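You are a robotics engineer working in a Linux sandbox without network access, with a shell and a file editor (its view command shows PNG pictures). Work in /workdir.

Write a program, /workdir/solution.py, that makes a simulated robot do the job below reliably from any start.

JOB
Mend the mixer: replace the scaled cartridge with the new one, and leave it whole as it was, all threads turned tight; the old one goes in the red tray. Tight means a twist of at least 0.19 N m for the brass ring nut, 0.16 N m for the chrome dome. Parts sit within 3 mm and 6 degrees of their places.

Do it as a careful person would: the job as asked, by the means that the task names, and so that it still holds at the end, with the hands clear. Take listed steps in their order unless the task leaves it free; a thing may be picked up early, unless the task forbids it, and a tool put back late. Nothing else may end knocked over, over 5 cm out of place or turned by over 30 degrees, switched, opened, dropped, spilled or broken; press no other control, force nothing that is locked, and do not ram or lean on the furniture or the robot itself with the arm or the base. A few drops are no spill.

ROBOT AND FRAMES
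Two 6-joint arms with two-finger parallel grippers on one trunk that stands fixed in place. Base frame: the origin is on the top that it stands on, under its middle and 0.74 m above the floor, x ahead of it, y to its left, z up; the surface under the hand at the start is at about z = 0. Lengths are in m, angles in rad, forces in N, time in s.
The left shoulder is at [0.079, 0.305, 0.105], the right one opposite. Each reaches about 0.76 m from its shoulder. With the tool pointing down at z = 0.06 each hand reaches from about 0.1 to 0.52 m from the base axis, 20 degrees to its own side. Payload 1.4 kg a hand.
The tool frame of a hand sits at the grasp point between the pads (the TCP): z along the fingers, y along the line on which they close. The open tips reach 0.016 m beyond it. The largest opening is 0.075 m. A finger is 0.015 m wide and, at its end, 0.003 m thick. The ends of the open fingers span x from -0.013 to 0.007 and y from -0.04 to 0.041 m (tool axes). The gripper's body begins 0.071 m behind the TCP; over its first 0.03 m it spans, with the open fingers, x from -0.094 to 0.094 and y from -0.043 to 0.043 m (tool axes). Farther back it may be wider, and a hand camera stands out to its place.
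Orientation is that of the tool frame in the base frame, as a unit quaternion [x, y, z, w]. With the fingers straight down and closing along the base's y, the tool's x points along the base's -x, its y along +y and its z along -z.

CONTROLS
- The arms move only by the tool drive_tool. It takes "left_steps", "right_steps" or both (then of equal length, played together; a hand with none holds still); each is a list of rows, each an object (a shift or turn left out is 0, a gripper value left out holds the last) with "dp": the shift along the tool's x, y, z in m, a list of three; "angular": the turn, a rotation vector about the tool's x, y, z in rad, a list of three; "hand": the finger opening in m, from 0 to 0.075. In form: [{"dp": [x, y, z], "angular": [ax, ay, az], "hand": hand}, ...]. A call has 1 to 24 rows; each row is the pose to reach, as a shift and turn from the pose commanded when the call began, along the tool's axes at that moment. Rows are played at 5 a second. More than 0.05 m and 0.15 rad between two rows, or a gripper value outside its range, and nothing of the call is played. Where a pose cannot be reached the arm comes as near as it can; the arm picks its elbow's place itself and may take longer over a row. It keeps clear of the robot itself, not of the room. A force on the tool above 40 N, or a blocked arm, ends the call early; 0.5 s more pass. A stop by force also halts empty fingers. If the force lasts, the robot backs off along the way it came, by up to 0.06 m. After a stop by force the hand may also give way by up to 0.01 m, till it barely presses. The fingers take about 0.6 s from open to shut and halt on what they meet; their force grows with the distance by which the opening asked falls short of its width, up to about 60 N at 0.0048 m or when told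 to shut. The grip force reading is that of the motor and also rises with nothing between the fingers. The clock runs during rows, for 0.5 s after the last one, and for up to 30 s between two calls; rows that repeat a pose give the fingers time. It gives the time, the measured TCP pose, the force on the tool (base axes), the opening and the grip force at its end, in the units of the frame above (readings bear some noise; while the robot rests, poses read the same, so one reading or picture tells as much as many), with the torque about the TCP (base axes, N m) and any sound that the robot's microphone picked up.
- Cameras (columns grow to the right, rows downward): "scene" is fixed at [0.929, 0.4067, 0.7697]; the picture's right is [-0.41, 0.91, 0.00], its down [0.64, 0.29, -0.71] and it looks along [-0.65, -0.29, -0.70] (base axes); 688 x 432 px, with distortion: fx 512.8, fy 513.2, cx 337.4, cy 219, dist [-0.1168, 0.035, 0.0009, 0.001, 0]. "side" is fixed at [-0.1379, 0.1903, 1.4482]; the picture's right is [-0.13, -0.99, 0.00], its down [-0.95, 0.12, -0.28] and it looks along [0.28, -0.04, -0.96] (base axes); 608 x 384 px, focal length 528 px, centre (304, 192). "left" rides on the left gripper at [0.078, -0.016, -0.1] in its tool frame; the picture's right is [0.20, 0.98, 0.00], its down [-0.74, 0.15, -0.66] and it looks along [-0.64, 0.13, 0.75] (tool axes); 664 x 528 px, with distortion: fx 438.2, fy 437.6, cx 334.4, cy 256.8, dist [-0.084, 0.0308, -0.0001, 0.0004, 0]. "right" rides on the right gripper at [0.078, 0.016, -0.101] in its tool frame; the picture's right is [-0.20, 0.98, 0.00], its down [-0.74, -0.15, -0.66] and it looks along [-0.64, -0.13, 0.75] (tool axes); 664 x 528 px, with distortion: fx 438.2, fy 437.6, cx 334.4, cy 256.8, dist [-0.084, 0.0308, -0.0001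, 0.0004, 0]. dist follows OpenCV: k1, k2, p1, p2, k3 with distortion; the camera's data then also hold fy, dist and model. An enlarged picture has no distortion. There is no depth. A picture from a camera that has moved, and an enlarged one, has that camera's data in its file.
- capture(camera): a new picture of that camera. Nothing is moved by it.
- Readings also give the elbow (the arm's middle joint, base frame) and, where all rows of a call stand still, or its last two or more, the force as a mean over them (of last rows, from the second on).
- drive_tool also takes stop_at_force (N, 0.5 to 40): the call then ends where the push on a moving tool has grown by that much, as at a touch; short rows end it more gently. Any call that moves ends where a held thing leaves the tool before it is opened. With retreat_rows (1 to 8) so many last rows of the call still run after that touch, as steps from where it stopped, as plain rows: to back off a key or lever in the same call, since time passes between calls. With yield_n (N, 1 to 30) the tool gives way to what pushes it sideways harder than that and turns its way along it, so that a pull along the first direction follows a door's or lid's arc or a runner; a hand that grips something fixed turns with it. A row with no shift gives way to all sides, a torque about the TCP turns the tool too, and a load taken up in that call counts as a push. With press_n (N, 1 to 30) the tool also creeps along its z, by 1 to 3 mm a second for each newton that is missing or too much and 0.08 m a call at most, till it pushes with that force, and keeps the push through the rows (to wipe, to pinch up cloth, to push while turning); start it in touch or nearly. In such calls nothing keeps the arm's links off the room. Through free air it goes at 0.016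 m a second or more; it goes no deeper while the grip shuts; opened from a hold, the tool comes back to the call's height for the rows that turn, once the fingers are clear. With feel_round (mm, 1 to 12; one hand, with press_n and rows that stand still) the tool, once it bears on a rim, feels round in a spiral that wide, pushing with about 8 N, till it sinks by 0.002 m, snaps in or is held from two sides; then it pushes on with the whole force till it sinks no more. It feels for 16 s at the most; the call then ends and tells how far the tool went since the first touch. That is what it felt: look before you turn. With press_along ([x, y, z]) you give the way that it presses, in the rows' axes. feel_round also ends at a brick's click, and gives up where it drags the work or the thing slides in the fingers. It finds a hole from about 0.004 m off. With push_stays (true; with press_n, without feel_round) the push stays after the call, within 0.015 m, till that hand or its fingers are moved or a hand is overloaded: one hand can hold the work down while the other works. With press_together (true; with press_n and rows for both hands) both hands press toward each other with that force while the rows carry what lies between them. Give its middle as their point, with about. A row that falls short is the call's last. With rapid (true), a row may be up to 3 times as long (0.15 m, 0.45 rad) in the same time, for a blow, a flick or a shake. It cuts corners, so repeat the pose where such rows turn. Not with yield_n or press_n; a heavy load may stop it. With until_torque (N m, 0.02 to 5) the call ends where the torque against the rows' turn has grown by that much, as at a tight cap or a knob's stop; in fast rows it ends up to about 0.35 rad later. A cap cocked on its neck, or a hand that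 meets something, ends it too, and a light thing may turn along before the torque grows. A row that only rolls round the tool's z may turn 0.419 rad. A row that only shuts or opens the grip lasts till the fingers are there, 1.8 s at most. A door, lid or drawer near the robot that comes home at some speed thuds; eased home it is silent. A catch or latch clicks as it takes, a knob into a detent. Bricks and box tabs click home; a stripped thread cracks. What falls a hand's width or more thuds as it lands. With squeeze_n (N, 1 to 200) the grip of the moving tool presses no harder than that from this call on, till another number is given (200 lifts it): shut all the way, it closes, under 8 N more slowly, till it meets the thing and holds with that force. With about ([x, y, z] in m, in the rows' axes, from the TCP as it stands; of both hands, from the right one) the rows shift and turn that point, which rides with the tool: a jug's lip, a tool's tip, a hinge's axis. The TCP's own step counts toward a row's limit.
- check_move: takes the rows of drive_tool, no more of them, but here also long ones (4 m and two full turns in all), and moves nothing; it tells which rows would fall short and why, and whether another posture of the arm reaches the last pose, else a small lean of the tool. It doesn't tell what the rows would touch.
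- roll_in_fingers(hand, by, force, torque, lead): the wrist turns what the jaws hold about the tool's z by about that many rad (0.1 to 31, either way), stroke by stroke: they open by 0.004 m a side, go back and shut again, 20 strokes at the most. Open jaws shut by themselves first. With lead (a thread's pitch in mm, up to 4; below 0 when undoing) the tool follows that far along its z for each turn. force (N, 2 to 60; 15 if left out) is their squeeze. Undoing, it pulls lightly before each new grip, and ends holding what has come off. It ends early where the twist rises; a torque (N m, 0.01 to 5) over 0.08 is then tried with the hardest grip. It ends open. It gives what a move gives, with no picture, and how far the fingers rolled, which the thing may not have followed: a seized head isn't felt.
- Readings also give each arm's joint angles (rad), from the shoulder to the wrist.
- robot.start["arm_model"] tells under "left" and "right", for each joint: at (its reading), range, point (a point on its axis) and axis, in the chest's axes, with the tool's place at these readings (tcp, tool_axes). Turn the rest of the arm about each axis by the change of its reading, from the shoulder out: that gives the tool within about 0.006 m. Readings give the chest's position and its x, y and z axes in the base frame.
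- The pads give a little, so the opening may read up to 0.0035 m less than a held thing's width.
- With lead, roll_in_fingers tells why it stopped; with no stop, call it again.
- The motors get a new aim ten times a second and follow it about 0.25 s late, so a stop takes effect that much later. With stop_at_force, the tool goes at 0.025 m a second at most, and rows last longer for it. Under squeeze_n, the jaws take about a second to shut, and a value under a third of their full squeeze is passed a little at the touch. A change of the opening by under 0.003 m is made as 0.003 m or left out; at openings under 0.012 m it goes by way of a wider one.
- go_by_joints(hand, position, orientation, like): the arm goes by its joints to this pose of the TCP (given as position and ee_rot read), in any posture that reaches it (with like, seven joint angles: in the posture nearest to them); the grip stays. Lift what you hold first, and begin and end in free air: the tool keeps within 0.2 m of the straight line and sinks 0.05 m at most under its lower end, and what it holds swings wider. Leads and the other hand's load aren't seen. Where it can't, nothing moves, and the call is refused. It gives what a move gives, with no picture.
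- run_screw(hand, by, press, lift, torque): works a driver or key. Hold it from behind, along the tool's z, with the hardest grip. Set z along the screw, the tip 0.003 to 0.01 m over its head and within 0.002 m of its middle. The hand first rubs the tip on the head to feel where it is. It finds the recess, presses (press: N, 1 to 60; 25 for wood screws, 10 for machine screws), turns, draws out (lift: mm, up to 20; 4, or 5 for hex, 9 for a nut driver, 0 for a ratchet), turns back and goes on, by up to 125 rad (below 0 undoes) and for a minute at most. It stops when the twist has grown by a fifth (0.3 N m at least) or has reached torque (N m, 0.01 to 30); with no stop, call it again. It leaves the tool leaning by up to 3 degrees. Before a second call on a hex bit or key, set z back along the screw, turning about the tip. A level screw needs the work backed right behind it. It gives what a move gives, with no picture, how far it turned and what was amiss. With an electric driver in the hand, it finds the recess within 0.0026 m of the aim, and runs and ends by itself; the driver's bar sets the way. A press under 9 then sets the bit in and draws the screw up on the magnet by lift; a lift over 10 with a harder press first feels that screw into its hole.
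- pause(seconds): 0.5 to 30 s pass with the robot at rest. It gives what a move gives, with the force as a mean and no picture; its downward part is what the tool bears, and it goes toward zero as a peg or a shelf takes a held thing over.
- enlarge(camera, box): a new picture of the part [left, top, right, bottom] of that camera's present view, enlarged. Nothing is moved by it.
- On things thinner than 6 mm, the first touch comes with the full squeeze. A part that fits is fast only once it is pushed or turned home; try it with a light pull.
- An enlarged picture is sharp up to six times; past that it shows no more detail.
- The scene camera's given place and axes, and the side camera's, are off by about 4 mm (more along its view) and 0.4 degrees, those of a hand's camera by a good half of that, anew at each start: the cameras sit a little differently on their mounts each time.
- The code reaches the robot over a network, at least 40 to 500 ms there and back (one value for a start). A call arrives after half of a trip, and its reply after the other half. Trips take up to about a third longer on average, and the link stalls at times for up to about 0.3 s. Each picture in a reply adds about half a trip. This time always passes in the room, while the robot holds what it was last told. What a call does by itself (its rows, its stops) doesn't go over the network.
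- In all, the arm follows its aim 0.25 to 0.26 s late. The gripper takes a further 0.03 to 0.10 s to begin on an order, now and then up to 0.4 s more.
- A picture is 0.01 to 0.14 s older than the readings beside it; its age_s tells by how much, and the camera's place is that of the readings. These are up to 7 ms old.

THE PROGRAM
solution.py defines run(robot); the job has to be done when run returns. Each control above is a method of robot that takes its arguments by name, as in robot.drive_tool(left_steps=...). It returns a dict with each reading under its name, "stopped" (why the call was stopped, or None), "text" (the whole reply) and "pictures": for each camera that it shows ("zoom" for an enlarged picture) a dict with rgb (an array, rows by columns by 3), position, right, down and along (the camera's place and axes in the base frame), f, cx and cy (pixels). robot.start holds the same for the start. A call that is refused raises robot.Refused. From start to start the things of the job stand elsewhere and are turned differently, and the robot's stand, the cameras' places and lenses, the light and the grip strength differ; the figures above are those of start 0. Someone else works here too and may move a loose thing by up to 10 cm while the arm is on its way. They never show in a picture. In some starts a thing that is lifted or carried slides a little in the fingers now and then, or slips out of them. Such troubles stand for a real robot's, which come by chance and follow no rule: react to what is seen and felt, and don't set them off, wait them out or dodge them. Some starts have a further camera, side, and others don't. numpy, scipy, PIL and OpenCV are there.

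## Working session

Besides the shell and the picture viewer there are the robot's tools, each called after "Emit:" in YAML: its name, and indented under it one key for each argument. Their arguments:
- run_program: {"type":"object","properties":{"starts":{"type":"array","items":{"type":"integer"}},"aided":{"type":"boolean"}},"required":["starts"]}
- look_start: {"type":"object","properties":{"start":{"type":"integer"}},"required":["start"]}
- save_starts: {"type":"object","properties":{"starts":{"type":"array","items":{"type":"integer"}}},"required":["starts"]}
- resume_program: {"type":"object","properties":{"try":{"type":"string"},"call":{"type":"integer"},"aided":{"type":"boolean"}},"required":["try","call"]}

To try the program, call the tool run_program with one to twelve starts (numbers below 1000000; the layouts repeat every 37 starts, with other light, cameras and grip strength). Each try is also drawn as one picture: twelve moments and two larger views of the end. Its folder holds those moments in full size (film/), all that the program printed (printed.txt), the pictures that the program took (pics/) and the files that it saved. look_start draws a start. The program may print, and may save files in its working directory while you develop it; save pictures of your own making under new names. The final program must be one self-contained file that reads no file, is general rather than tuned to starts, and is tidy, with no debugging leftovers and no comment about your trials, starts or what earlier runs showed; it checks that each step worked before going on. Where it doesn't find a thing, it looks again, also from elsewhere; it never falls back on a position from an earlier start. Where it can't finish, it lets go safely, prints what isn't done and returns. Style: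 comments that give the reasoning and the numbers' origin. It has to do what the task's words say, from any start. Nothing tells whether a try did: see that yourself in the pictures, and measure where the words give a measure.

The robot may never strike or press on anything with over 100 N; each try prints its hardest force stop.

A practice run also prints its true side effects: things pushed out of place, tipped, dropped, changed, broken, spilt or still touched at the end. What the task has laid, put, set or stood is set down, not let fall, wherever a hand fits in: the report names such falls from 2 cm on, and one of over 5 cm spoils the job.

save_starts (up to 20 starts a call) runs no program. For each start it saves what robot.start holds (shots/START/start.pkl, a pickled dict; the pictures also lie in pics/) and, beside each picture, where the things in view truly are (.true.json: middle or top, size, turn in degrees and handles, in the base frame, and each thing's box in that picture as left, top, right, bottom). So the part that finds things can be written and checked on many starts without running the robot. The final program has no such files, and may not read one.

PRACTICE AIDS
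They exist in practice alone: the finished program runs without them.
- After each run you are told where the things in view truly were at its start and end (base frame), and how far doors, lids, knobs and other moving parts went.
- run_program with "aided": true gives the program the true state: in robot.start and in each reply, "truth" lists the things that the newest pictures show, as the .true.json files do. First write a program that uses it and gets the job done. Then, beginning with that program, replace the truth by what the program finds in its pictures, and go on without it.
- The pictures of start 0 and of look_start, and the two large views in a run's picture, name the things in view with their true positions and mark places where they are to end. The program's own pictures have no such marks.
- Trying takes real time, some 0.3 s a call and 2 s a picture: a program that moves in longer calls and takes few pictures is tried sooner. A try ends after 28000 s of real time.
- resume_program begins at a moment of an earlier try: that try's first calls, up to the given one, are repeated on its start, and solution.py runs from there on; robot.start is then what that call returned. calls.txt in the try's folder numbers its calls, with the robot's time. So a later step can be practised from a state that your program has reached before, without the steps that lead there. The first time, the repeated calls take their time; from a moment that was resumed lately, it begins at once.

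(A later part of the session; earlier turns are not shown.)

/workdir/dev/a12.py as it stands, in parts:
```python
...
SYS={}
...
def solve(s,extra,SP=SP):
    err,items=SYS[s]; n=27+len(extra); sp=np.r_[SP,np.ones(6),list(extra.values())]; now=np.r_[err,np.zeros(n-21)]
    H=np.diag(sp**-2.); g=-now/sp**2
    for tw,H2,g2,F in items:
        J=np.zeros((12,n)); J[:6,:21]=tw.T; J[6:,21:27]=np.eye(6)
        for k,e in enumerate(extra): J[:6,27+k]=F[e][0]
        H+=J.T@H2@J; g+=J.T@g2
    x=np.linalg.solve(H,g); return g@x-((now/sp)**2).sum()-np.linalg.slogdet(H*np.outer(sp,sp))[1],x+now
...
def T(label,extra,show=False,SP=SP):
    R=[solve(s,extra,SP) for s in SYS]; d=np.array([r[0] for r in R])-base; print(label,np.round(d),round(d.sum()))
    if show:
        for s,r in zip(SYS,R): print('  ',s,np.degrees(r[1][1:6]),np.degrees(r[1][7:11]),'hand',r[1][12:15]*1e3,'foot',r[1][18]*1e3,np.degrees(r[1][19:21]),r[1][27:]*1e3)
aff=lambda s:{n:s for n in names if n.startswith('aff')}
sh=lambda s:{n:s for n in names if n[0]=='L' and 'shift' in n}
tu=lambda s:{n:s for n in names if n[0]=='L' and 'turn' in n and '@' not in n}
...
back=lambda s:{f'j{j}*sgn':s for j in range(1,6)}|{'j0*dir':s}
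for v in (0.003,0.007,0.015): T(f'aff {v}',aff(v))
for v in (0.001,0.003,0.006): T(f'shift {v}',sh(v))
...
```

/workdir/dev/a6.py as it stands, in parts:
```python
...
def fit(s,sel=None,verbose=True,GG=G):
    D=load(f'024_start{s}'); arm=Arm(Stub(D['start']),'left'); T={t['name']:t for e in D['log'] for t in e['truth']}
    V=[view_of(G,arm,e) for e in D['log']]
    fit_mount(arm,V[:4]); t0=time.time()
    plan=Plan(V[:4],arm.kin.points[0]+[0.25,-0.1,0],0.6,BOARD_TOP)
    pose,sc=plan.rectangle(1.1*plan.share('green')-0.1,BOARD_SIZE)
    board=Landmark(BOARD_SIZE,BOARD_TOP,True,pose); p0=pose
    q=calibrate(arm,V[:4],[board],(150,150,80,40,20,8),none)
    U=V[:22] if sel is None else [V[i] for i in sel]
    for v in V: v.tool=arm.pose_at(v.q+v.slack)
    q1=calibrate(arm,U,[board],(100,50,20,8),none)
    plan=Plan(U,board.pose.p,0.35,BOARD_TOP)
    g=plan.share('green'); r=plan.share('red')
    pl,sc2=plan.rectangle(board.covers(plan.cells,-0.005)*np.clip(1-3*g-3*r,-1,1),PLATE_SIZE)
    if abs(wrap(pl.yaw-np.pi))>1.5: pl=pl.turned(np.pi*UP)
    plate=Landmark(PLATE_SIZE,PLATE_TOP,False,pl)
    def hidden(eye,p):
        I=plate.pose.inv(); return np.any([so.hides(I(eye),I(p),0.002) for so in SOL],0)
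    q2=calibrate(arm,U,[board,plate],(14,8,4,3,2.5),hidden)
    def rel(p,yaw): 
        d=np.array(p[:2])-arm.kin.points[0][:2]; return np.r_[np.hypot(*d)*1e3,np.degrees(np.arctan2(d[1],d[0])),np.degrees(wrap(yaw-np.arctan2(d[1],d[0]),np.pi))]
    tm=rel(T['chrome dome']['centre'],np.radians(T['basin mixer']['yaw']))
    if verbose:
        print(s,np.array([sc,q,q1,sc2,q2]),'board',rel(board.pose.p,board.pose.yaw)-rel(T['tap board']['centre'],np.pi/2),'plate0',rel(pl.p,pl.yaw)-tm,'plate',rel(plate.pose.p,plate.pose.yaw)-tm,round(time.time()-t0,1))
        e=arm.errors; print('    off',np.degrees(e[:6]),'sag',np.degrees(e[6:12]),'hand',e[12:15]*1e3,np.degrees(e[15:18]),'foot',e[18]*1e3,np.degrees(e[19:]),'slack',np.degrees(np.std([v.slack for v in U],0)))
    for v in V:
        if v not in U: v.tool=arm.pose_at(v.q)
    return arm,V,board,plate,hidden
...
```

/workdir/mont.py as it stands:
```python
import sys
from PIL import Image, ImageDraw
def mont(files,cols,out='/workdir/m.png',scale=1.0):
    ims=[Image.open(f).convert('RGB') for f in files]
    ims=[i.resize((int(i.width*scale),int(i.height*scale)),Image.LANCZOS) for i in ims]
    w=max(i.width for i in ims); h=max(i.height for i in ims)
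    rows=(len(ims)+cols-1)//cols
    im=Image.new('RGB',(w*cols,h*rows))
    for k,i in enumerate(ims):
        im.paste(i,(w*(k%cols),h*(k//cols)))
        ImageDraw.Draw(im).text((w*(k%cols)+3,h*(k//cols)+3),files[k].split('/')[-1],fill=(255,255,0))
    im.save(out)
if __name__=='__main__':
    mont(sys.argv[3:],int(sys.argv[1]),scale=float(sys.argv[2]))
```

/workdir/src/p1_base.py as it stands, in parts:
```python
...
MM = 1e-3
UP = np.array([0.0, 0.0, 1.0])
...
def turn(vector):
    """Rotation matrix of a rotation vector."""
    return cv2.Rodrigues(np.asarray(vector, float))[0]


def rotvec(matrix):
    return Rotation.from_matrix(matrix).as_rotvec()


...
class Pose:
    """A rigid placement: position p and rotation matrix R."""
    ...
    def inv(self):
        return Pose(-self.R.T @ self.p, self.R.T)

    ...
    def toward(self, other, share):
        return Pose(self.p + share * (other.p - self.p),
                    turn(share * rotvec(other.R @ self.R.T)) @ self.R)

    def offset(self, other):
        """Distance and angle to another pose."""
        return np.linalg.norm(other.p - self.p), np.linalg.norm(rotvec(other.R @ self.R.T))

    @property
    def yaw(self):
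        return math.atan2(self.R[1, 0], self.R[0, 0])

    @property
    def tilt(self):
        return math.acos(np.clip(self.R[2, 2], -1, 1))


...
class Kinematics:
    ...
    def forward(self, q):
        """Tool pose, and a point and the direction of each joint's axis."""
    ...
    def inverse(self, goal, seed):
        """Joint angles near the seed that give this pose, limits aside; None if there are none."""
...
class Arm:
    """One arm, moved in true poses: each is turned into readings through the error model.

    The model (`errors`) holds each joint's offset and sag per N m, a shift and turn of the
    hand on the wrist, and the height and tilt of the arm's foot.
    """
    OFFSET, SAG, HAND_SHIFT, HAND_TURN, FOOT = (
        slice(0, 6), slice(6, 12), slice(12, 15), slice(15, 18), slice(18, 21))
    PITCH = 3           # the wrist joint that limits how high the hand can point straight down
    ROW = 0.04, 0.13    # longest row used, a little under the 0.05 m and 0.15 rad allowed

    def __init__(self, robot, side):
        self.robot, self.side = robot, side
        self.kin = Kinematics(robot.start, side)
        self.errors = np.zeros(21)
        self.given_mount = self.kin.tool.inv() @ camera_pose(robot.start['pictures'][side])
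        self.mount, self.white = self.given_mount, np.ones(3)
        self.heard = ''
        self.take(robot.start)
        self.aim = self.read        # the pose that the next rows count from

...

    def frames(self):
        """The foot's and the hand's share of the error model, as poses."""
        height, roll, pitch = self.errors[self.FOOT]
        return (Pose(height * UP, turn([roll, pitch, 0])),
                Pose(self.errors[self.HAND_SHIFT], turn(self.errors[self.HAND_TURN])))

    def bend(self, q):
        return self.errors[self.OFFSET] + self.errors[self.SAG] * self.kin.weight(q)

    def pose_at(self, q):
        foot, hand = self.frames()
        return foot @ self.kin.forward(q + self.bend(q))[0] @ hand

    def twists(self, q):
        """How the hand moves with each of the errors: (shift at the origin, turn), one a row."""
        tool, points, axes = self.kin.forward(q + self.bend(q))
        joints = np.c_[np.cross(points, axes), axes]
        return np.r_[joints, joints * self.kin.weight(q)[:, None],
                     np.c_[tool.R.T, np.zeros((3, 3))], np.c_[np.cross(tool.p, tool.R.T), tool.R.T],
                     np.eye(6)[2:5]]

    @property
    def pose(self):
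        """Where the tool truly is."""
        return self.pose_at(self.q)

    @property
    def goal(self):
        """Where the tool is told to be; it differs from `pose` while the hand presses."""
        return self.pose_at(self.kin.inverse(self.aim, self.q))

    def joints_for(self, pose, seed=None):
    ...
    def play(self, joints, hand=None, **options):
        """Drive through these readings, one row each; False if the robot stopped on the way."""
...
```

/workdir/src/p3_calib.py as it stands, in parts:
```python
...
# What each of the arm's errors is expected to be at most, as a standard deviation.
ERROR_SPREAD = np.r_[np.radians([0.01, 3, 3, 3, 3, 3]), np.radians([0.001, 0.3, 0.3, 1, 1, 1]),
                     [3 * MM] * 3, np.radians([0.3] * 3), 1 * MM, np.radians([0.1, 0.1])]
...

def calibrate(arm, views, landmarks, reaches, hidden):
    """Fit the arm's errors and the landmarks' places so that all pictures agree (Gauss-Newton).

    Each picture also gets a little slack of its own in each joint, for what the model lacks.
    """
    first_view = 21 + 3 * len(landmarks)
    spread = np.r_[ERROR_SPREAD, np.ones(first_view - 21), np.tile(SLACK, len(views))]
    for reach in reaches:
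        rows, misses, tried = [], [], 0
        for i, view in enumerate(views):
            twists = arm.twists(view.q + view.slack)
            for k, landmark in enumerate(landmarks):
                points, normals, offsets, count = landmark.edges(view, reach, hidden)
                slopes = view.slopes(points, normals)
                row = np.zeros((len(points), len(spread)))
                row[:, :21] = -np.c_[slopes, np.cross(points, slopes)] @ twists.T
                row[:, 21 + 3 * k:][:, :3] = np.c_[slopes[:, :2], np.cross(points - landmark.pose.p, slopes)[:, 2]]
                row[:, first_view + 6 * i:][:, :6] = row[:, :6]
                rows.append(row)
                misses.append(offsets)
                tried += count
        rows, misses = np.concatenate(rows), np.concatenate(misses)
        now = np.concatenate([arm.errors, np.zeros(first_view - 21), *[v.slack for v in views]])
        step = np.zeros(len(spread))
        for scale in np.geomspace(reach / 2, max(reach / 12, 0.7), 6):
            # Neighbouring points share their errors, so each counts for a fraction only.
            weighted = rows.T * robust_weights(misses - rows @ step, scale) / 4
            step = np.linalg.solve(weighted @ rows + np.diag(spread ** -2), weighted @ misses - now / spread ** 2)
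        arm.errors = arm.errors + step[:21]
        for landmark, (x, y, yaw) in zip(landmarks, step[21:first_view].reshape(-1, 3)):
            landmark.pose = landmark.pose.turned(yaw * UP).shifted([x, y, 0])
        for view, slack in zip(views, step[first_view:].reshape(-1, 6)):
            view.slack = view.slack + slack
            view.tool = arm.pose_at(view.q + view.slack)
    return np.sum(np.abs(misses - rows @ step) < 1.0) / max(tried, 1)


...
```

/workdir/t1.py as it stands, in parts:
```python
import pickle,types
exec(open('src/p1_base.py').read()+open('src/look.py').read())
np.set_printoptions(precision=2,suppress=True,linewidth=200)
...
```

```bash
cd /workdir/dev && python3 - <<'EOF'
s=open('a12.py').read()
s=s[:s.index("for v in (0.003,0.007")]+'''
cross=lambda s:{f'j{j}*q{k}':s for j in range(6) for k in range(6)}
posq=lambda s:{f'tcpshift{c}*q{k}':s for c in range(3) for k in range(6)}
for v in (0.001,0.002,0.004): T(f'back+cross {v}',back(0.003)|cross(v))
for v in (0.0005,0.001,0.002): T(f'back+posq {v}',back(0.003)|posq(v))
T('back+aff',back(0.003)|aff(0.007),True)
T('back+aff+cross',back(0.003)|aff(0.007)|cross(0.001))
T('back+aff+turn',back(0.003)|aff(0.007)|tu(0.002))
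T('back+aff+shift',back(0.003)|aff(0.007)|sh(0.0007))
T('back+aff+posq',back(0.003)|aff(0.007)|posq(0.0005))
extra=back(0.003)|aff(0.007)
base=np.array([solve(s,extra)[0] for s in SYS])
gains=sorted([(-(np.array([solve(s,extra|{e:SYS[0][1][0][3][e][1]/3})[0] for s in SYS])-base).sum(),e) for e in names if e not in extra])[:6]
for gn,e in gains:
    R=[solve(s,extra|{e:SYS[0][1][0][3][e][1]/3}) for s in SYS]
    print(e,round(-gn),np.round(np.array([r[0] for r in R])-base),np.array([r[1][-1] for r in R])*1e3)
'''
open('a13.py','w').write(s)
EOF
python3 a13.py
```

```text
back+cross 0.001 [ 23.  17.  -0. 181.   7.  16.  22.   7.] 271
back+cross 0.002 [ 23.   5. -12. 227.  -5.   3.  11.  -6.] 245
back+cross 0.004 [ 12. -16. -32. 244. -27. -18.  -7. -27.] 130
back+posq 0.0005 [ 27.  20.   3. 167.   6.  17.  26.   8.] 273
back+posq 0.001 [ 32.  12.  -6. 209.  -5.   6.  18.   0.] 266
back+posq 0.002 [ 26.  -2. -19. 225. -22. -11.   6. -14.] 188
back+aff [ 72.  31.  16. 255.   9.  10.  37.  12.] 442
   0 [-0.17 -0.71 -3.05  1.7  -1.54] [0.04 0.16 0.28 0.49] hand [0.28 0.24 0.65] foot 2.770262738505093 [-0.24 -0.62] [ 3.22 -0.04 -0.75  1.58 -0.2  -0.74  2.65 -2.72 -5.81 11.61 -0.31 -0.53 12.16  0.51  1.52]
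   3 [ 1.1  -1.63  3.61 -0.89 -2.29] [0.02 0.19 0.26 0.55] hand [-1.16  0.23  0.12] foot -3.349784056835231 [-0.11 -1.31] [ 3.29 -0.09  1.05  2.01  0.83 -1.07  5.41 -0.8  -6.25  0.23  2.22  1.32  4.76 -0.85  3.92]
   9 [ 0.57 -0.73  0.34  0.59 -0.71] [0.05 0.08 0.37 0.41] hand [-0.18 -0.93 -1.31] foot -2.945325204806663 [ 0.05 -1.42] [ 3.85 -0.04 -1.53  2.28 -0.22 -0.61  1.14  1.4  -2.58  2.1   3.9   1.69  8.06 -0.87  4.68]
   20 [-0.75 -0.3   4.87 -0.49  4.44] [0.08 0.23 0.27 0.46] hand [ 0.2  -0.29 -1.85] foot -0.15154665058295796 [-0.47 -0.47] [  4.91  -0.02   1.06   0.8    1.84  -0.63  15.41  -2.14 -17.81  14.08   6.84  -9.77   6.    -3.01  -1.1 ]
   27 [ 0.46 -0.88 -0.68  1.84  1.17] [0.04 0.17 0.29 0.81] hand [-0.82  0.44  2.02] foot 2.263027121683924 [-0.21 -1.04] [ 3.57 -0.05 -0.67  1.48  0.19 -0.93  2.62 -0.83 -2.53  4.22  2.35  1.02  2.52 -0.25  2.76]
   32 [ 0.58 -1.16  1.18  3.5  -1.15] [0.03 0.15 0.3  0.52] hand [-0.58  0.79  1.03] foot -1.3615309231310482 [-0.24 -1.28] [ 3.69 -0.07  0.53  2.73  0.23 -0.84  1.78 -1.58 -0.54  1.54  2.72  2.76  0.55 -0.31  3.5 ]
   7 [-0.15 -0.39 -0.08  0.57  1.79] [0.05 0.05 0.3  0.33] hand [-1.12  0.71 -1.48] foot -1.0059856225161556 [-0.11 -0.68] [ 3.77 -0.02 -0.49  2.3  -0.15 -1.46  2.53  2.11 -1.86 -0.3   4.21  1.84  8.72  1.04  4.28]
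   33 [ 0.71 -1.41 -0.99 -0.95  1.55] [0.04 0.2  0.28 0.66] hand [-1.25  0.51  1.01] foot -0.5701084827653272 [ 0.14 -1.24] [ 3.17 -0.08  0.65  1.5   0.77 -0.8   3.76 -4.41 -2.86  3.02  1.98  2.12  4.23 -2.88  0.99]
back+aff+cross [ 61.  19.   4. 288.  -1.   2.  24.   3.] 400
back+aff+turn [ 68.  29.  11. 286.   7.  12.  33.   8.] 455
back+aff+shift [ 70.  27.  12. 272.   6.  10.  34.   8.] 440
back+aff+posq [ 63.  20.   7. 267.  -1.   3.  29.   4.] 392
j4*cos1 20 [-1. -2. -0. 29. -2. -1. -2. -1.] [ 1.29 -1.84 -5.02 23.11  1.66 -3.7  -0.19 -2.71]
j3*cos4 16 [-4. -4. -4. 40. -4. -1. -4. -4.] [ 0.66 -0.15 -0.63 -9.71 -0.33  2.3   0.08 -0.55]
j3*q4 15 [-4. -4. -4. 40. -4. -1. -4. -4.] [-0.64  0.14  0.6   9.38  0.34 -2.18 -0.07  0.53]
j4*q1 10 [-4. -4. -4. 35. -4. -3. -4. -4.] [-0.19 -0.18 -0.85  8.91  0.23 -1.41 -0.55  0.64]
j4*sin1 10 [-4. -4. -4. 35. -4. -3. -4. -4.] [-0.26 -0.14 -0.82  9.34  0.22 -1.41 -0.6   0.8 ]
L4turn2 9 [-4. -4. -4. 32. -4.  0. -4. -4.] [-0.82 -0.18  0.35  8.74 -0.26 -2.81  0.05  0.44]
```

```bash
cd /workdir && python3 - <<'EOF'
p='src/p1_base.py'; s=open(p).read()
s=s.replace('''    The model (`errors`) holds each joint's offset and sag per N m, a shift and turn of the
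    hand on the wrist, and the height and tilt of the arm's foot.
    """
    OFFSET, SAG, HAND_SHIFT, HAND_TURN, FOOT = (
        slice(0, 6), slice(6, 12), slice(12, 15), slice(15, 18), slice(18, 21))
''','''    The model (`errors`) holds each joint's offset, sag per N m and play, a shift and turn of
    the hand on the wrist, the height and tilt of the arm's foot, and a stretch of the space.
    """
    OFFSET, SAG, PLAY = slice(0, 6), slice(6, 12), slice(12, 18)
    HAND_SHIFT, HAND_TURN, FOOT, STRETCH = slice(18, 21), slice(21, 24), slice(24, 27), slice(27, 36)
''')
s=s.replace("self.errors = np.zeros(21)","self.errors = np.zeros(36)")
a=s.index("    def frames(self):"); b=s.index("    @property\n    def pose(self):")
s=s[:a]+'''    def frames(self):
        """The foot's and the hand's errors as poses, and the stretch as a matrix."""
        height, roll, pitch = self.errors[self.FOOT]
        return (Pose(height * UP, turn([roll, pitch, 0])),
                Pose(self.errors[self.HAND_SHIFT], turn(self.errors[self.HAND_TURN])),
                np.eye(3) + self.errors[self.STRETCH].reshape(3, 3))

    def loads(self, q):
        """What offset, sag and play are multiplied by; a tenth of a N m takes up the play."""
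        weight = self.kin.weight(q)
        return np.array([np.ones(6), weight, np.tanh(weight / 0.1)])

    def bend(self, q):
        return (self.errors[:18].reshape(3, 6) * self.loads(q)).sum(0)

    def pose_at(self, q):
        foot, hand, stretch = self.frames()
        pose = foot @ self.kin.forward(q + self.bend(q))[0] @ hand
        return Pose(self.kin.tool.p + stretch @ (pose.p - self.kin.tool.p), pose.R)

    def twists(self, q):
        """How the hand moves with each of the errors: (shift at the origin, turn), one a row."""
        tool, points, axes = self.kin.forward(q + self.bend(q))
        joints = np.c_[np.cross(points, axes), axes]
        return np.r_[(self.loads(q)[:, :, None] * joints).reshape(18, 6),
                     np.c_[tool.R.T, np.zeros((3, 3))],
                     np.c_[np.cross(tool.p, tool.R.T), tool.R.T],
                     np.eye(6)[2:5],
                     np.kron(np.eye(6)[:3], (tool.p - self.kin.tool.p)[:, None])]

'''+s[b:]
s=s.replace('''        foot, hand = self.frames()
        bent = self.kin.inverse(foot.inv() @ pose @ hand.inv(),
                                self.kin.home if seed is None else seed)
        return None if bent is None else bent - self.bend(bent - self.errors[self.OFFSET])
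''','''        foot, hand, stretch = self.frames()
        pose = Pose(self.kin.tool.p + np.linalg.solve(stretch, pose.p - self.kin.tool.p), pose.R)
        bent = self.kin.inverse(foot.inv() @ pose @ hand.inv(),
                                self.kin.home if seed is None else seed)
        if bent is None:
            return None
        return bent - self.bend(bent - self.bend(bent - self.errors[self.OFFSET]))
''')
open(p,'w').write(s)
p='src/p3_calib.py'; s=open(p).read()
a=s.index("ERROR_SPREAD = "); b=s.index("def calibrate")
s=s[:a]+'''ERROR_SPREAD = np.r_[np.radians([0.01, 3, 3, 3, 3, 3]), np.radians([0.001, 0.1, 0.3, 0.4, 0.8, 0.3]),
                     [0.003] * 6, [2 * MM] * 3, np.radians([0.3] * 3),
                     4 * MM, np.radians([0.5, 1.2]), [0.007] * 9]
SLACK = np.radians([0.08] * 6)


'''+s[b:]
s=s.replace("first_view = 21 + 3 * len(landmarks)","own = len(arm.errors)\n    first_view = own + 3 * len(landmarks)").replace("first_view - 21","first_view - own").replace("row[:, :21]","row[:, :own]").replace("21 + 3 * k","own + 3 * k").replace("step[:21]","step[:own]").replace("step[21:first_view]","step[own:first_view]")
open(p,'w').write(s)
EOF
cd dev && sed -i "s/'hand',e\[12:15\]\*1e3,np.degrees(e\[15:18\]),'foot',e\[18\]\*1e3,np.degrees(e\[19:\])/'hand',e[18:21]*1e3,np.degrees(e[21:24]),'foot',round(e[24]*1e3,1),np.degrees(e[25:27])/" a6.py && cat > a7.py <<'EOF'
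import a6
from a6 import *
np.set_printoptions(precision=1)
for s in (0,3,9,20,27,32,7,33):
  arm2,V2,board2,plate2,_=fit(s,sel=range(1,32),verbose=False)
  for sel in (range(1,22),list(range(1,4))+list(range(4,22,2))+[28,31]):
    arm,V,board,plate,hidden=fit(s,sel=sel,verbose=False)
    # TCP relative to the plate, against the full fit (with its slack)
    d=np.array([np.r_[((plate.pose.inv()@arm.pose_at(v.q)).p-(plate2.pose.inv()@w.tool).p)*1e3,np.degrees(rotvec((plate.pose.inv()@arm.pose_at(v.q)).R@(plate2.pose.inv()@w.tool).R.T))] for v,w in zip(V,V2)])
    print(s,len(sel),'low',d[22:25].mean(0),d[25:28].mean(0),'above',d[28:].mean(0),'max',abs(d[22:]).max(0))
EOF
python3 a7.py
```

```text
0 21 low [-0.2  0.2  0.4  0.1  0.  -0. ] [ 0.4 -0.6  1.  -0.  -0.1  0.1] above [ 0.  -0.1  0.3 -0.  -0.  -0. ] max [0.6 0.8 1.  0.1 0.1 0.1]
0 14 low [-0.4  0.4 -0.   0.1  0.  -0. ] [ 1.  -1.   1.5 -0.1 -0.1  0.1] above [ 0.1  0.1 -0.   0.  -0.   0. ] max [1.1 1.2 1.5 0.1 0.1 0.1]
3 21 low [ 0.2 -0.3 -0.6 -0.1 -0.1 -0. ] [-0.2 -0.4  0.4 -0.  -0.1  0. ] above [-0.1  0.2 -0.1 -0.  -0.  -0. ] max [0.5 0.7 0.6 0.1 0.1 0.1]
3 14 low [ 0.4 -0.4 -0.5 -0.1 -0.1 -0.1] [-0.3 -0.4  0.3  0.  -0.1 -0. ] above [-0.2  0.1 -0.1 -0.  -0.1 -0.1] max [0.5 0.8 0.6 0.1 0.2 0.2]
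9 21 low [ 0.2  0.6 -0.1  0.1  0.1 -0.1] [ 0.2 -0.7  0.7 -0.1 -0.   0. ] above [ 0.4  0.4  0.   0.   0.  -0. ] max [0.7 0.8 0.8 0.1 0.1 0.1]
9 14 low [-0.3  0.4 -0.4  0.   0.  -0.1] [ 0.1 -0.5  1.1 -0.1 -0.   0. ] above [ 0.1  0.4 -0.2  0.   0.  -0.1] max [0.5 0.7 1.3 0.1 0.  0.1]
20 21 low [ 2.4 -1.7  0.6  0.1 -0.2 -0.2] [ 2.6  1.6  0.3  0.2 -0.5 -0.1] above [ 2.1  0.  -0.6  0.1 -0.4 -0.2] max [2.8 2.6 0.8 0.2 0.5 0.2]
20 14 low [ 1.7 -2.2  2.3  0.5 -0.  -0.1] [ 1.9  1.1  0.8  0.3 -0.4 -0.1] above [ 1.4 -0.9  0.2  0.4 -0.2 -0.1] max [2.1 3.  2.7 0.6 0.5 0.2]
27 21 low [-0.2  0.8  0.2 -0.1 -0.2 -0.1] [-0.4 -0.6  1.  -0.  -0.2  0. ] above [-0.2  0.3  0.1 -0.1 -0.2 -0. ] max [0.5 1.  1.1 0.1 0.2 0.1]
27 14 low [-0.2  0.4  0.2 -0.  -0.  -0. ] [-0.1 -1.   0.5 -0.  -0.1  0.1] above [ 0.  -0.   0.1 -0.  -0.1  0. ] max [0.3 1.1 0.6 0.1 0.1 0.1]
32 21 low [-0.3  0.2 -0.6 -0.1 -0.1 -0. ] [-0.2 -1.1  0.1 -0.1 -0.1  0.1] above [-0.4  0.1 -0.2 -0.  -0.  -0. ] max [0.5 1.2 0.8 0.1 0.1 0.1]
32 14 low [-0.1 -0.  -0.8 -0.2 -0.1 -0. ] [ 0.3 -0.9  0.8 -0.1 -0.2  0.1] above [-0.4  0.1 -0.3 -0.1 -0.1  0. ] max [0.6 0.9 1.1 0.2 0.2 0.1]
7 21 low [ 0.6 -0.1  0.5  0.1  0.1 -0.1] [ 0.3 -1.2  0.8  0.  -0.   0.1] above [ 0.5  0.   0.1  0.1  0.  -0.1] max [0.9 1.4 0.8 0.2 0.1 0.1]
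7 14 low [-0.2 -0.3  0.6  0.2 -0.  -0. ] [ 0.4 -1.   0.6 -0.  -0.   0.1] above [-0.1  0.1 -0.   0.1 -0.  -0.1] max [0.8 1.2 0.8 0.2 0.1 0.1]
33 21 low [ 0.6  0.4 -0.4 -0.1 -0.  -0.1] [-0.6 -0.3  1.4 -0.1 -0.1  0.1] above [ 0.2  0.6  0.2 -0.  -0.  -0.1] max [1.1 1.  1.4 0.1 0.1 0.2]
33 14 low [ 1.   0.4 -1.3 -0.1 -0.1 -0.1] [-1.1 -0.8  0.9  0.  -0.1 -0. ] above [-0.1  0.4 -0.3 -0.  -0.1 -0.1] max [1.3 1.  1.5 0.1 0.2 0.2]
```

```bash
cd /workdir && for d in runs/00[7-9]* runs/01* runs/02[0-2]*; do echo $d $(ls $d | grep -v -E 'film|pics|printed|calls|\.py$' | tr '\n' ' ') "| $(ls $d/pics | grep -c png)"; done; cat old/e17.py; cat lib2.py | head -60
```

```text
runs/007_start12 data.pkl my_01_above.png my_02_R.png my_03_above.png my_04_around.png my_05_R.png my_06_grip.png my_07_off.png my_08_R.png | 12
runs/008_start12 data.pkl my_01_down.png my_03_open.png my_04_up.png my_05_dome.png my_06_dome.png my_07_dome.png my_08_dome.png my_09_dome.png my_10_dome.png my_11_dome.png | 12
runs/009_start12 data.pkl my_01_dome.png | 2
runs/010_start12 data.pkl my_01_dome.png my_07_dome.png | 8
runs/011_start12 data.pkl my_01_dome.png my_02_dome.png my_08_up.png my_09_up.png my_10_nut.png | 11
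runs/012_start12 data.pkl my_01_side.png my_02_nut.png my_03_side.png my_04_side.png my_12_nut.png my_13_side.png | 14
runs/013_start12 data.pkl my_01_nut.png my_02_nut.png | 3
runs/014_start12 data.pkl my_03_up.png my_04_old.png my_05_side.png my_06_side.png my_14_side.png my_15_old.png my_16_old.png | 16
runs/015_start12 data.pkl my_01_tray.png my_02_tray.png my_03_bore.png my_04_bore.png my_05_bore.png my_06_bore.png my_07_new.png my_08_new.png my_09_new.png | 10
runs/016_start12 data.pkl my_01_pre.png my_02_grip.png my_03_over.png my_04_over.png my_05_side.png | 6
runs/017_start12 my_01_side.png | 33
runs/018_start12 data.pkl my_01_nut.png | 24
runs/019_start12 | 7
runs/020_start12 | 36
runs/021_start12 data.pkl my_01_dome.png | 34
runs/022_start12 data.pkl my_01_lever.png my_02_side.png my_03_side.png | 35
M=np.array([0.3348,0.1950,0])
def run(robot):
    L,R=arms(robot)
    L.tmove(hand=0.062,hold=3); L.tmove(M+[0,0,0.17]); D=np.array([0.345,0.05,0]); P=pose(0,0.3)
    L.go(D+[0,0,0.18],P,hand=0.07); L.go(D+[0,0,0.07],P); L.tmove(hold=3); L.cp,L.cR=L.p.copy(),L.R.copy(); L.tmove(D+[0,0,0.032],P,step=0.01); L.tmove(hand=0.0,hold=3,squeeze_n=200); L.tshow('grip')
    L.go(D+[0,0,0.19],P); L.go(M+[-0.003,0,0.19],P); L.go(M+[-0.003,0,0.177],P)
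    p0,R0=L.true(); t=tr(robot,'lever'); print(ts(t)); shot(L,M+[0,0,0.15],130,tag='lever',names=[]); side(R,M+[0,0,0.15],70)
    a=math.radians(t['yaw']); c=np.array(t['centre'])-0.036*np.array([math.cos(a),math.sin(a),0])
    p0=p0+np.r_[(M-c)[:2],0]; Ra=Rz(math.radians((179-t['yaw']+180)%360-180)); p0=M+Ra@(p0-M); R0=Ra@R0
    for dx,dy,a in [(0,0,0),(2,0,0),(0,2,0),(-3,0,0),(0,-4,0),(0,0,4),(0,0,-8),(0,0,0)]:
        Ra=Rz(math.radians(a)); p=M+Ra@(p0-M)+[dx*1e-3,dy*1e-3,0]
        L.tmove(p,Ra@R0,step=0.005); t0=tr(robot,'lever')
        L.tmove(p-[0,0,0.022],step=0.002,stop_at_force=4); t=tr(robot,'lever')
        print(dx,dy,a,ts(t0),'->',ts(t),L.F,np.round(L.true()[0]*1e3,1),bool(L.r['stopped']),L.r.get('heard'))
        L.tmove(p,step=0.004)
    for k in range(1,15):
        L.tmove(p-[0,0,0.008+0.002*k],step=0.002,hold=2); r=L.r; t=tr(robot,'lever'); print(k,ts(t),L.F,np.round(L.true()[0]*1e3,1),r.get('heard'))
        if L.F[2]>32: break
    side(R,M+[0,0,0.14],70)
def gravity(K,q):
    p,R,P,A=K.fk(q,True)
    hand=p+R@[-0.045,0,-0.09]
    pts=[(1.4,(P[1]+P[2])/2,1),(1.0,(P[2]+P[3])/2,2),(0.5,(P[3]+P[4])/2,3),(0.4,P[5],4),(0.8,hand,5)]
    return np.array([sum(A[j]@np.cross(c-P[j],[0,0,-9.81*m]) for m,c,l in pts if l>=j) for j in range(6)])
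def proj(p,P):
    d=np.array(P)-p['position']
    z=d@p['along']; x=(d@p['right'])/z; y=(d@p['down'])/z
    k=p.get('dist',[0,0]); r2=x*x+y*y; s=1+k[0]*r2+k[1]*r2*r2
    return p['cx']+p['f']*x*s, p['cy']+p['f']*y*s
class TArm(Arm):
    x=np.zeros(18)
    def true(s,p=None,R=None):
        q=s.K.ik(s.p if p is None else p,s.R if R is None else R,s.q)[0]
        p,R=s.K.fk(q+s.x[:6]+s.x[12:18]*gravity(s.K,q)); return p+R@s.x[6:9],R
    def qread(s,p,R,seed=None):
        qt,e=s.K.ik(p-R@s.x[6:9],R,s.q if seed is None else seed); q=qt-s.x[:6]
        for i in range(2): q=qt-s.x[:6]-s.x[12:18]*gravity(s.K,q)
        return q
    def tpath(s,poses,hand=None,**kw):
        qs=[]
        for p,R in poses: qs.append(s.qread(p,R,qs[-1] if qs else None))
        m=min(s.K.margin(q).min() for q in qs)
        if m<0: print('LIMIT',m,qs[-1]); raise SystemExit
        return s.play([s.K.fk(q) for q in qs],hand,**kw)
    def tmove(s,p=None,R=None,hand=None,step=0.02,astep=0.1,hold=1,**kw):
        p0,R0=s.true(s.cp,s.cR); p=p0 if p is None else np.array(p,float); R=R0 if R is None else R
        rv=log(R0.T@R); dp=p-p0
        n=max(1,int(math.ceil(max(np.linalg.norm(dp)/step,np.linalg.norm(rv)/astep))))
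        poses=[(p0+dp*(i+1)/n,R0@rod(rv*(i+1)/n)) for i in range(n)]
        return s.tpath(poses+poses[-1:]*hold,hand,**kw)
    def leaned(s,p,R):
        d=unit(np.r_[(p-s.K.pt[0])[:2],0]); ax=np.cross(d,[0,0,1])
        for a in np.arange(0,1.2,0.01):
            Ra=rod(ax*a)@R
            if s.K.margin(s.qread(p,Ra))[3]>0.02: break
        return Ra
    def go(s,p,R,hand=None,step=0.03,astep=0.1,hold=1,**kw):
        p0,R0=s.true(s.cp,s.cR); p=np.array(p,float); R=s.leaned(p,R)
        rv=log(R0.T@R); dp=p-p0
        n=max(1,int(math.ceil(max(np.linalg.norm(dp)/step,np.linalg.norm(rv)/astep))))
        poses=[(p0+dp*(i+1)/n,s.leaned(p0+dp*(i+1)/n,R0@rod(rv*(i+1)/n))) for i in range(n)]
        return s.tpath(poses+poses[-1:]*hold,hand,**kw)
    def tshow(s,tag=''):
        p,R=s.true(); e=log(s.R@s.cR.T)
        extra=[l for l in s.r["text"].split("\n") if l.split(":")[0] not in KNOWN and not l.startswith(("right_mean","stops so","taken"))]
        print(f"{tag} t={s.r['t']:.1f} p={np.round(p*1e3,1)} rot={np.round(np.degrees(log(R@DOWN.T)),1)} err={np.round((s.p-s.cp)*1000,1)} {np.round(np.degrees(e),1)} F={s.F} T={s.T} w={s.w} g={s.r[s.side+'_gripper_force']}",*extra)
KNOWN=['t','chest position','chest axes','head pan, tilt','pictures','truth']+[a+b for a in ('left','right') for b in ('_position','_ee_rot','_ft_force','_wrist_torque','_width','_gripper_force','_joint angles','_elbow'," joints allow a turn about the tool's z of")]
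def pose(yaw,lean=0): return Rz(yaw)@Ry(-lean)@DOWN
def truth(r,*names):
    for t in r.get('truth',[]):
        if any(n in t['name'] for n in names): print('    truth',t['name'],t['centre'],'yaw',t['yaw'],'tilt',t['tilt'],'z',t['foot_top_z'],t['size'],{k:v for k,v in t.items() if k not in ('name','centre','yaw','tilt','foot_top_z','size','box')})
DATA=[]
def shot(A,P=None,half=110,tag='',names=('lever','dome','nut','cartridge')):
    if P is None: r=A.robot.capture(camera=A.side); pic=r['pictures'][A.side]
    else:
        cp,cR=A.true(); d=(cR@A.camR).T@(np.array(P)-cp-cR@A.camp); u=334+438*d[0]/d[2]; v=257+438*d[1]/d[2]; h=half*528/664
        u=min(max(u,half),664-half); v=min(max(v,h),528-h)
        r=A.robot.enlarge(camera=A.side,box=[int(u-half),int(v-h),int(u+half),int(v+h)]); pic=r['pictures']['zoom']
    DATA.append(dict(side=A.side,q=A.q,p=A.p,R=A.R,pic=pic,F=A.F,w=A.w,tag=tag,truth=r.get('truth')))
```

```bash
cd /workdir && python3 mont.py 4 0.6 runs/007_start12/my_0{1_above,3_above,4_around,6_grip,7_off}.png runs/008_start12/my_0{1_down,4_up,5_dome,8_dome}.png runs/011_start12/my_{08_up,10_nut}.png runs/014_start12/my_0{3_up,4_old}.png runs/015_start12/my_0{3_bore,5_bore,7_new}.png runs/016_start12/my_0{1_pre,3_over}.png runs/021_start12/my_01_dome.png runs/022_start12/my_01_lever.png
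```

```text
(no output)
```

View /workdir/m.png

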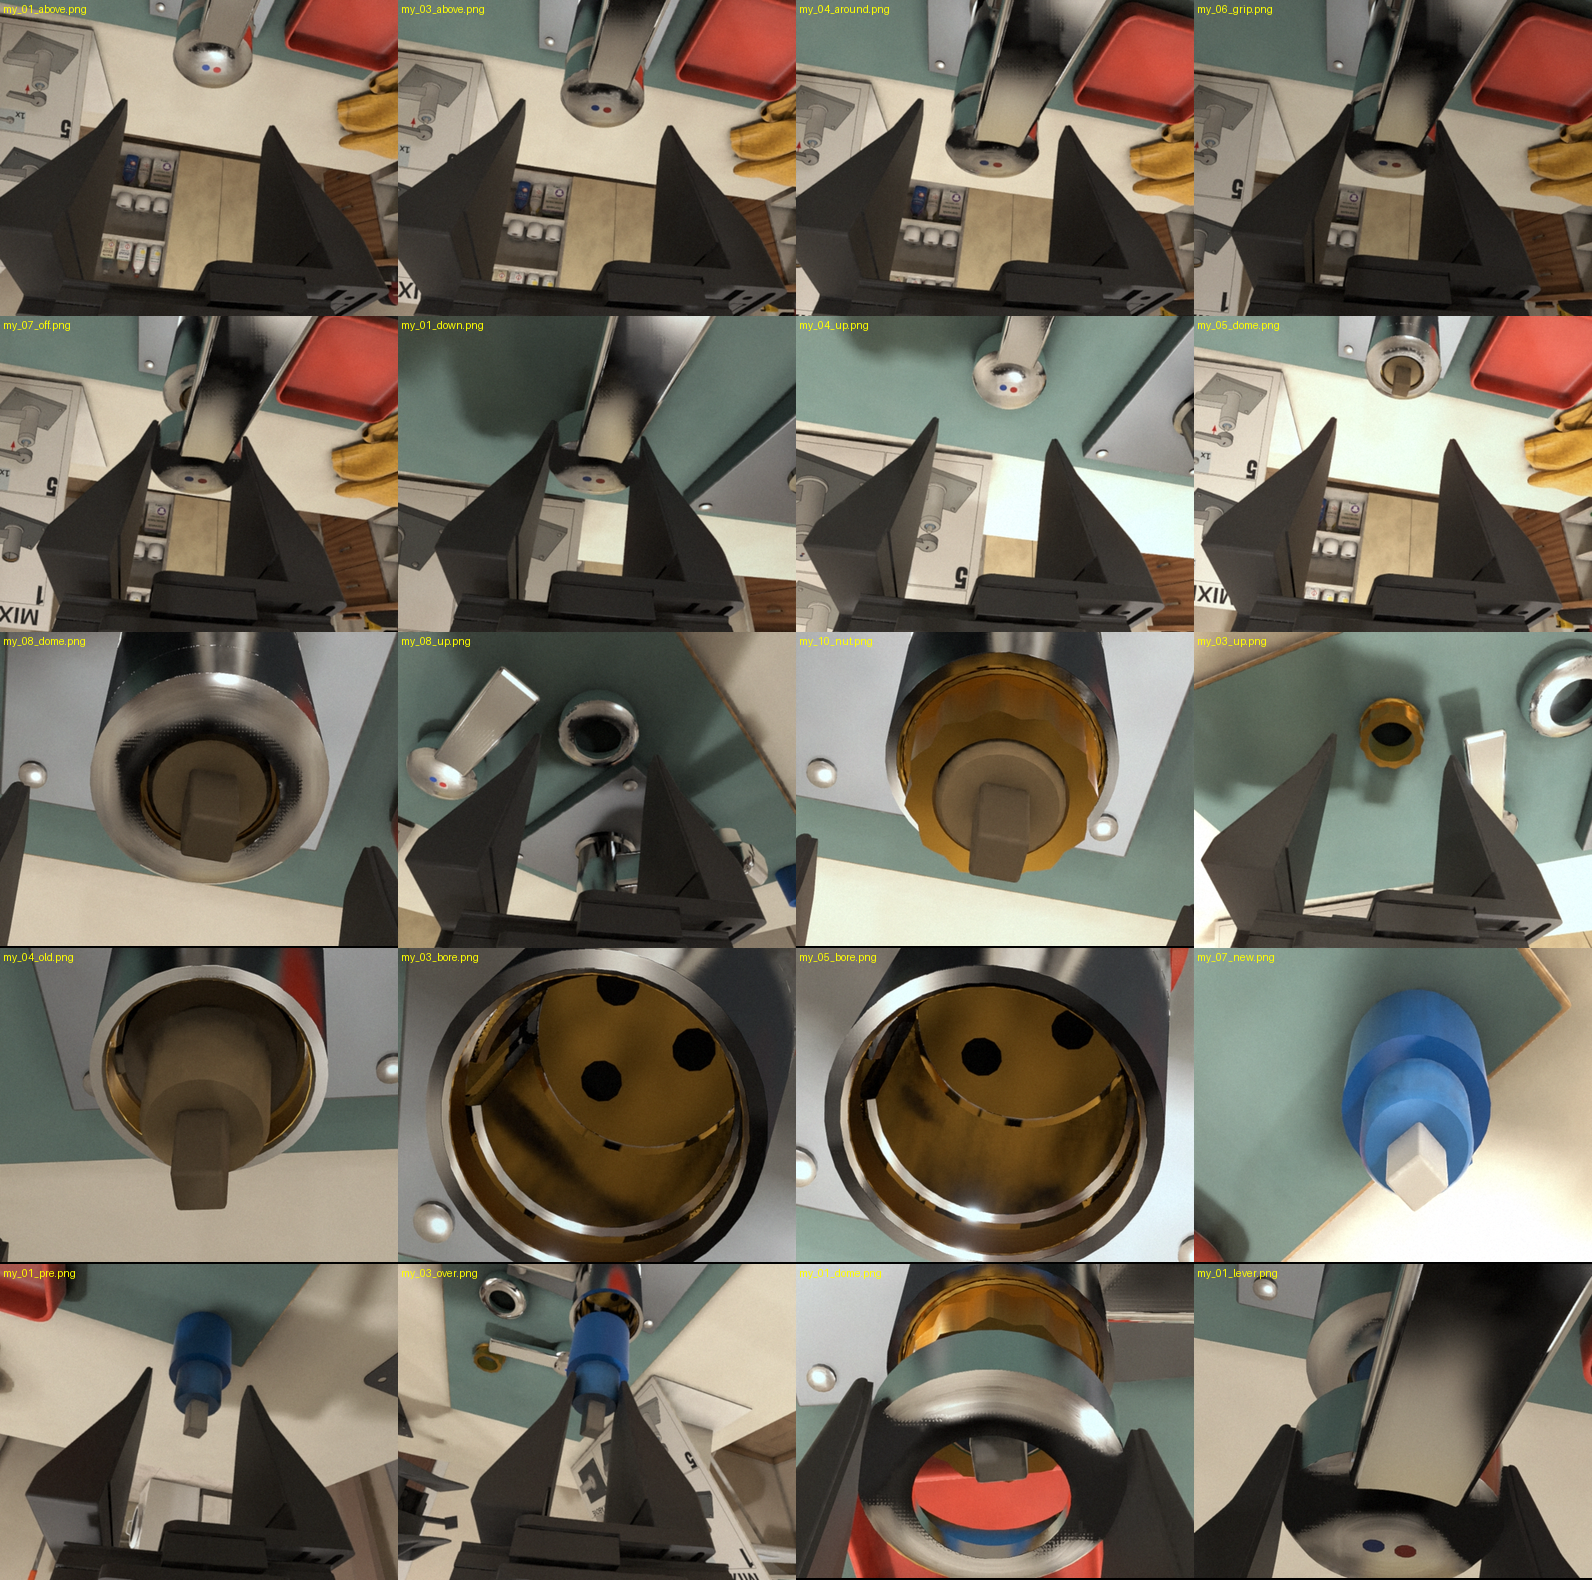

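```bash
cd /workdir && python3 mont.py 3 0.8 runs/007_start12/my_0{2_R,8_R}.png runs/022_start12/my_0{2,3}_side.png runs/012_start12/my_01_side.png runs/014_start12/my_14_side.png runs/016_start12/my_05_side.png runs/015_start12/my_0{8,9}_new.png
```

```text
(no output)
```

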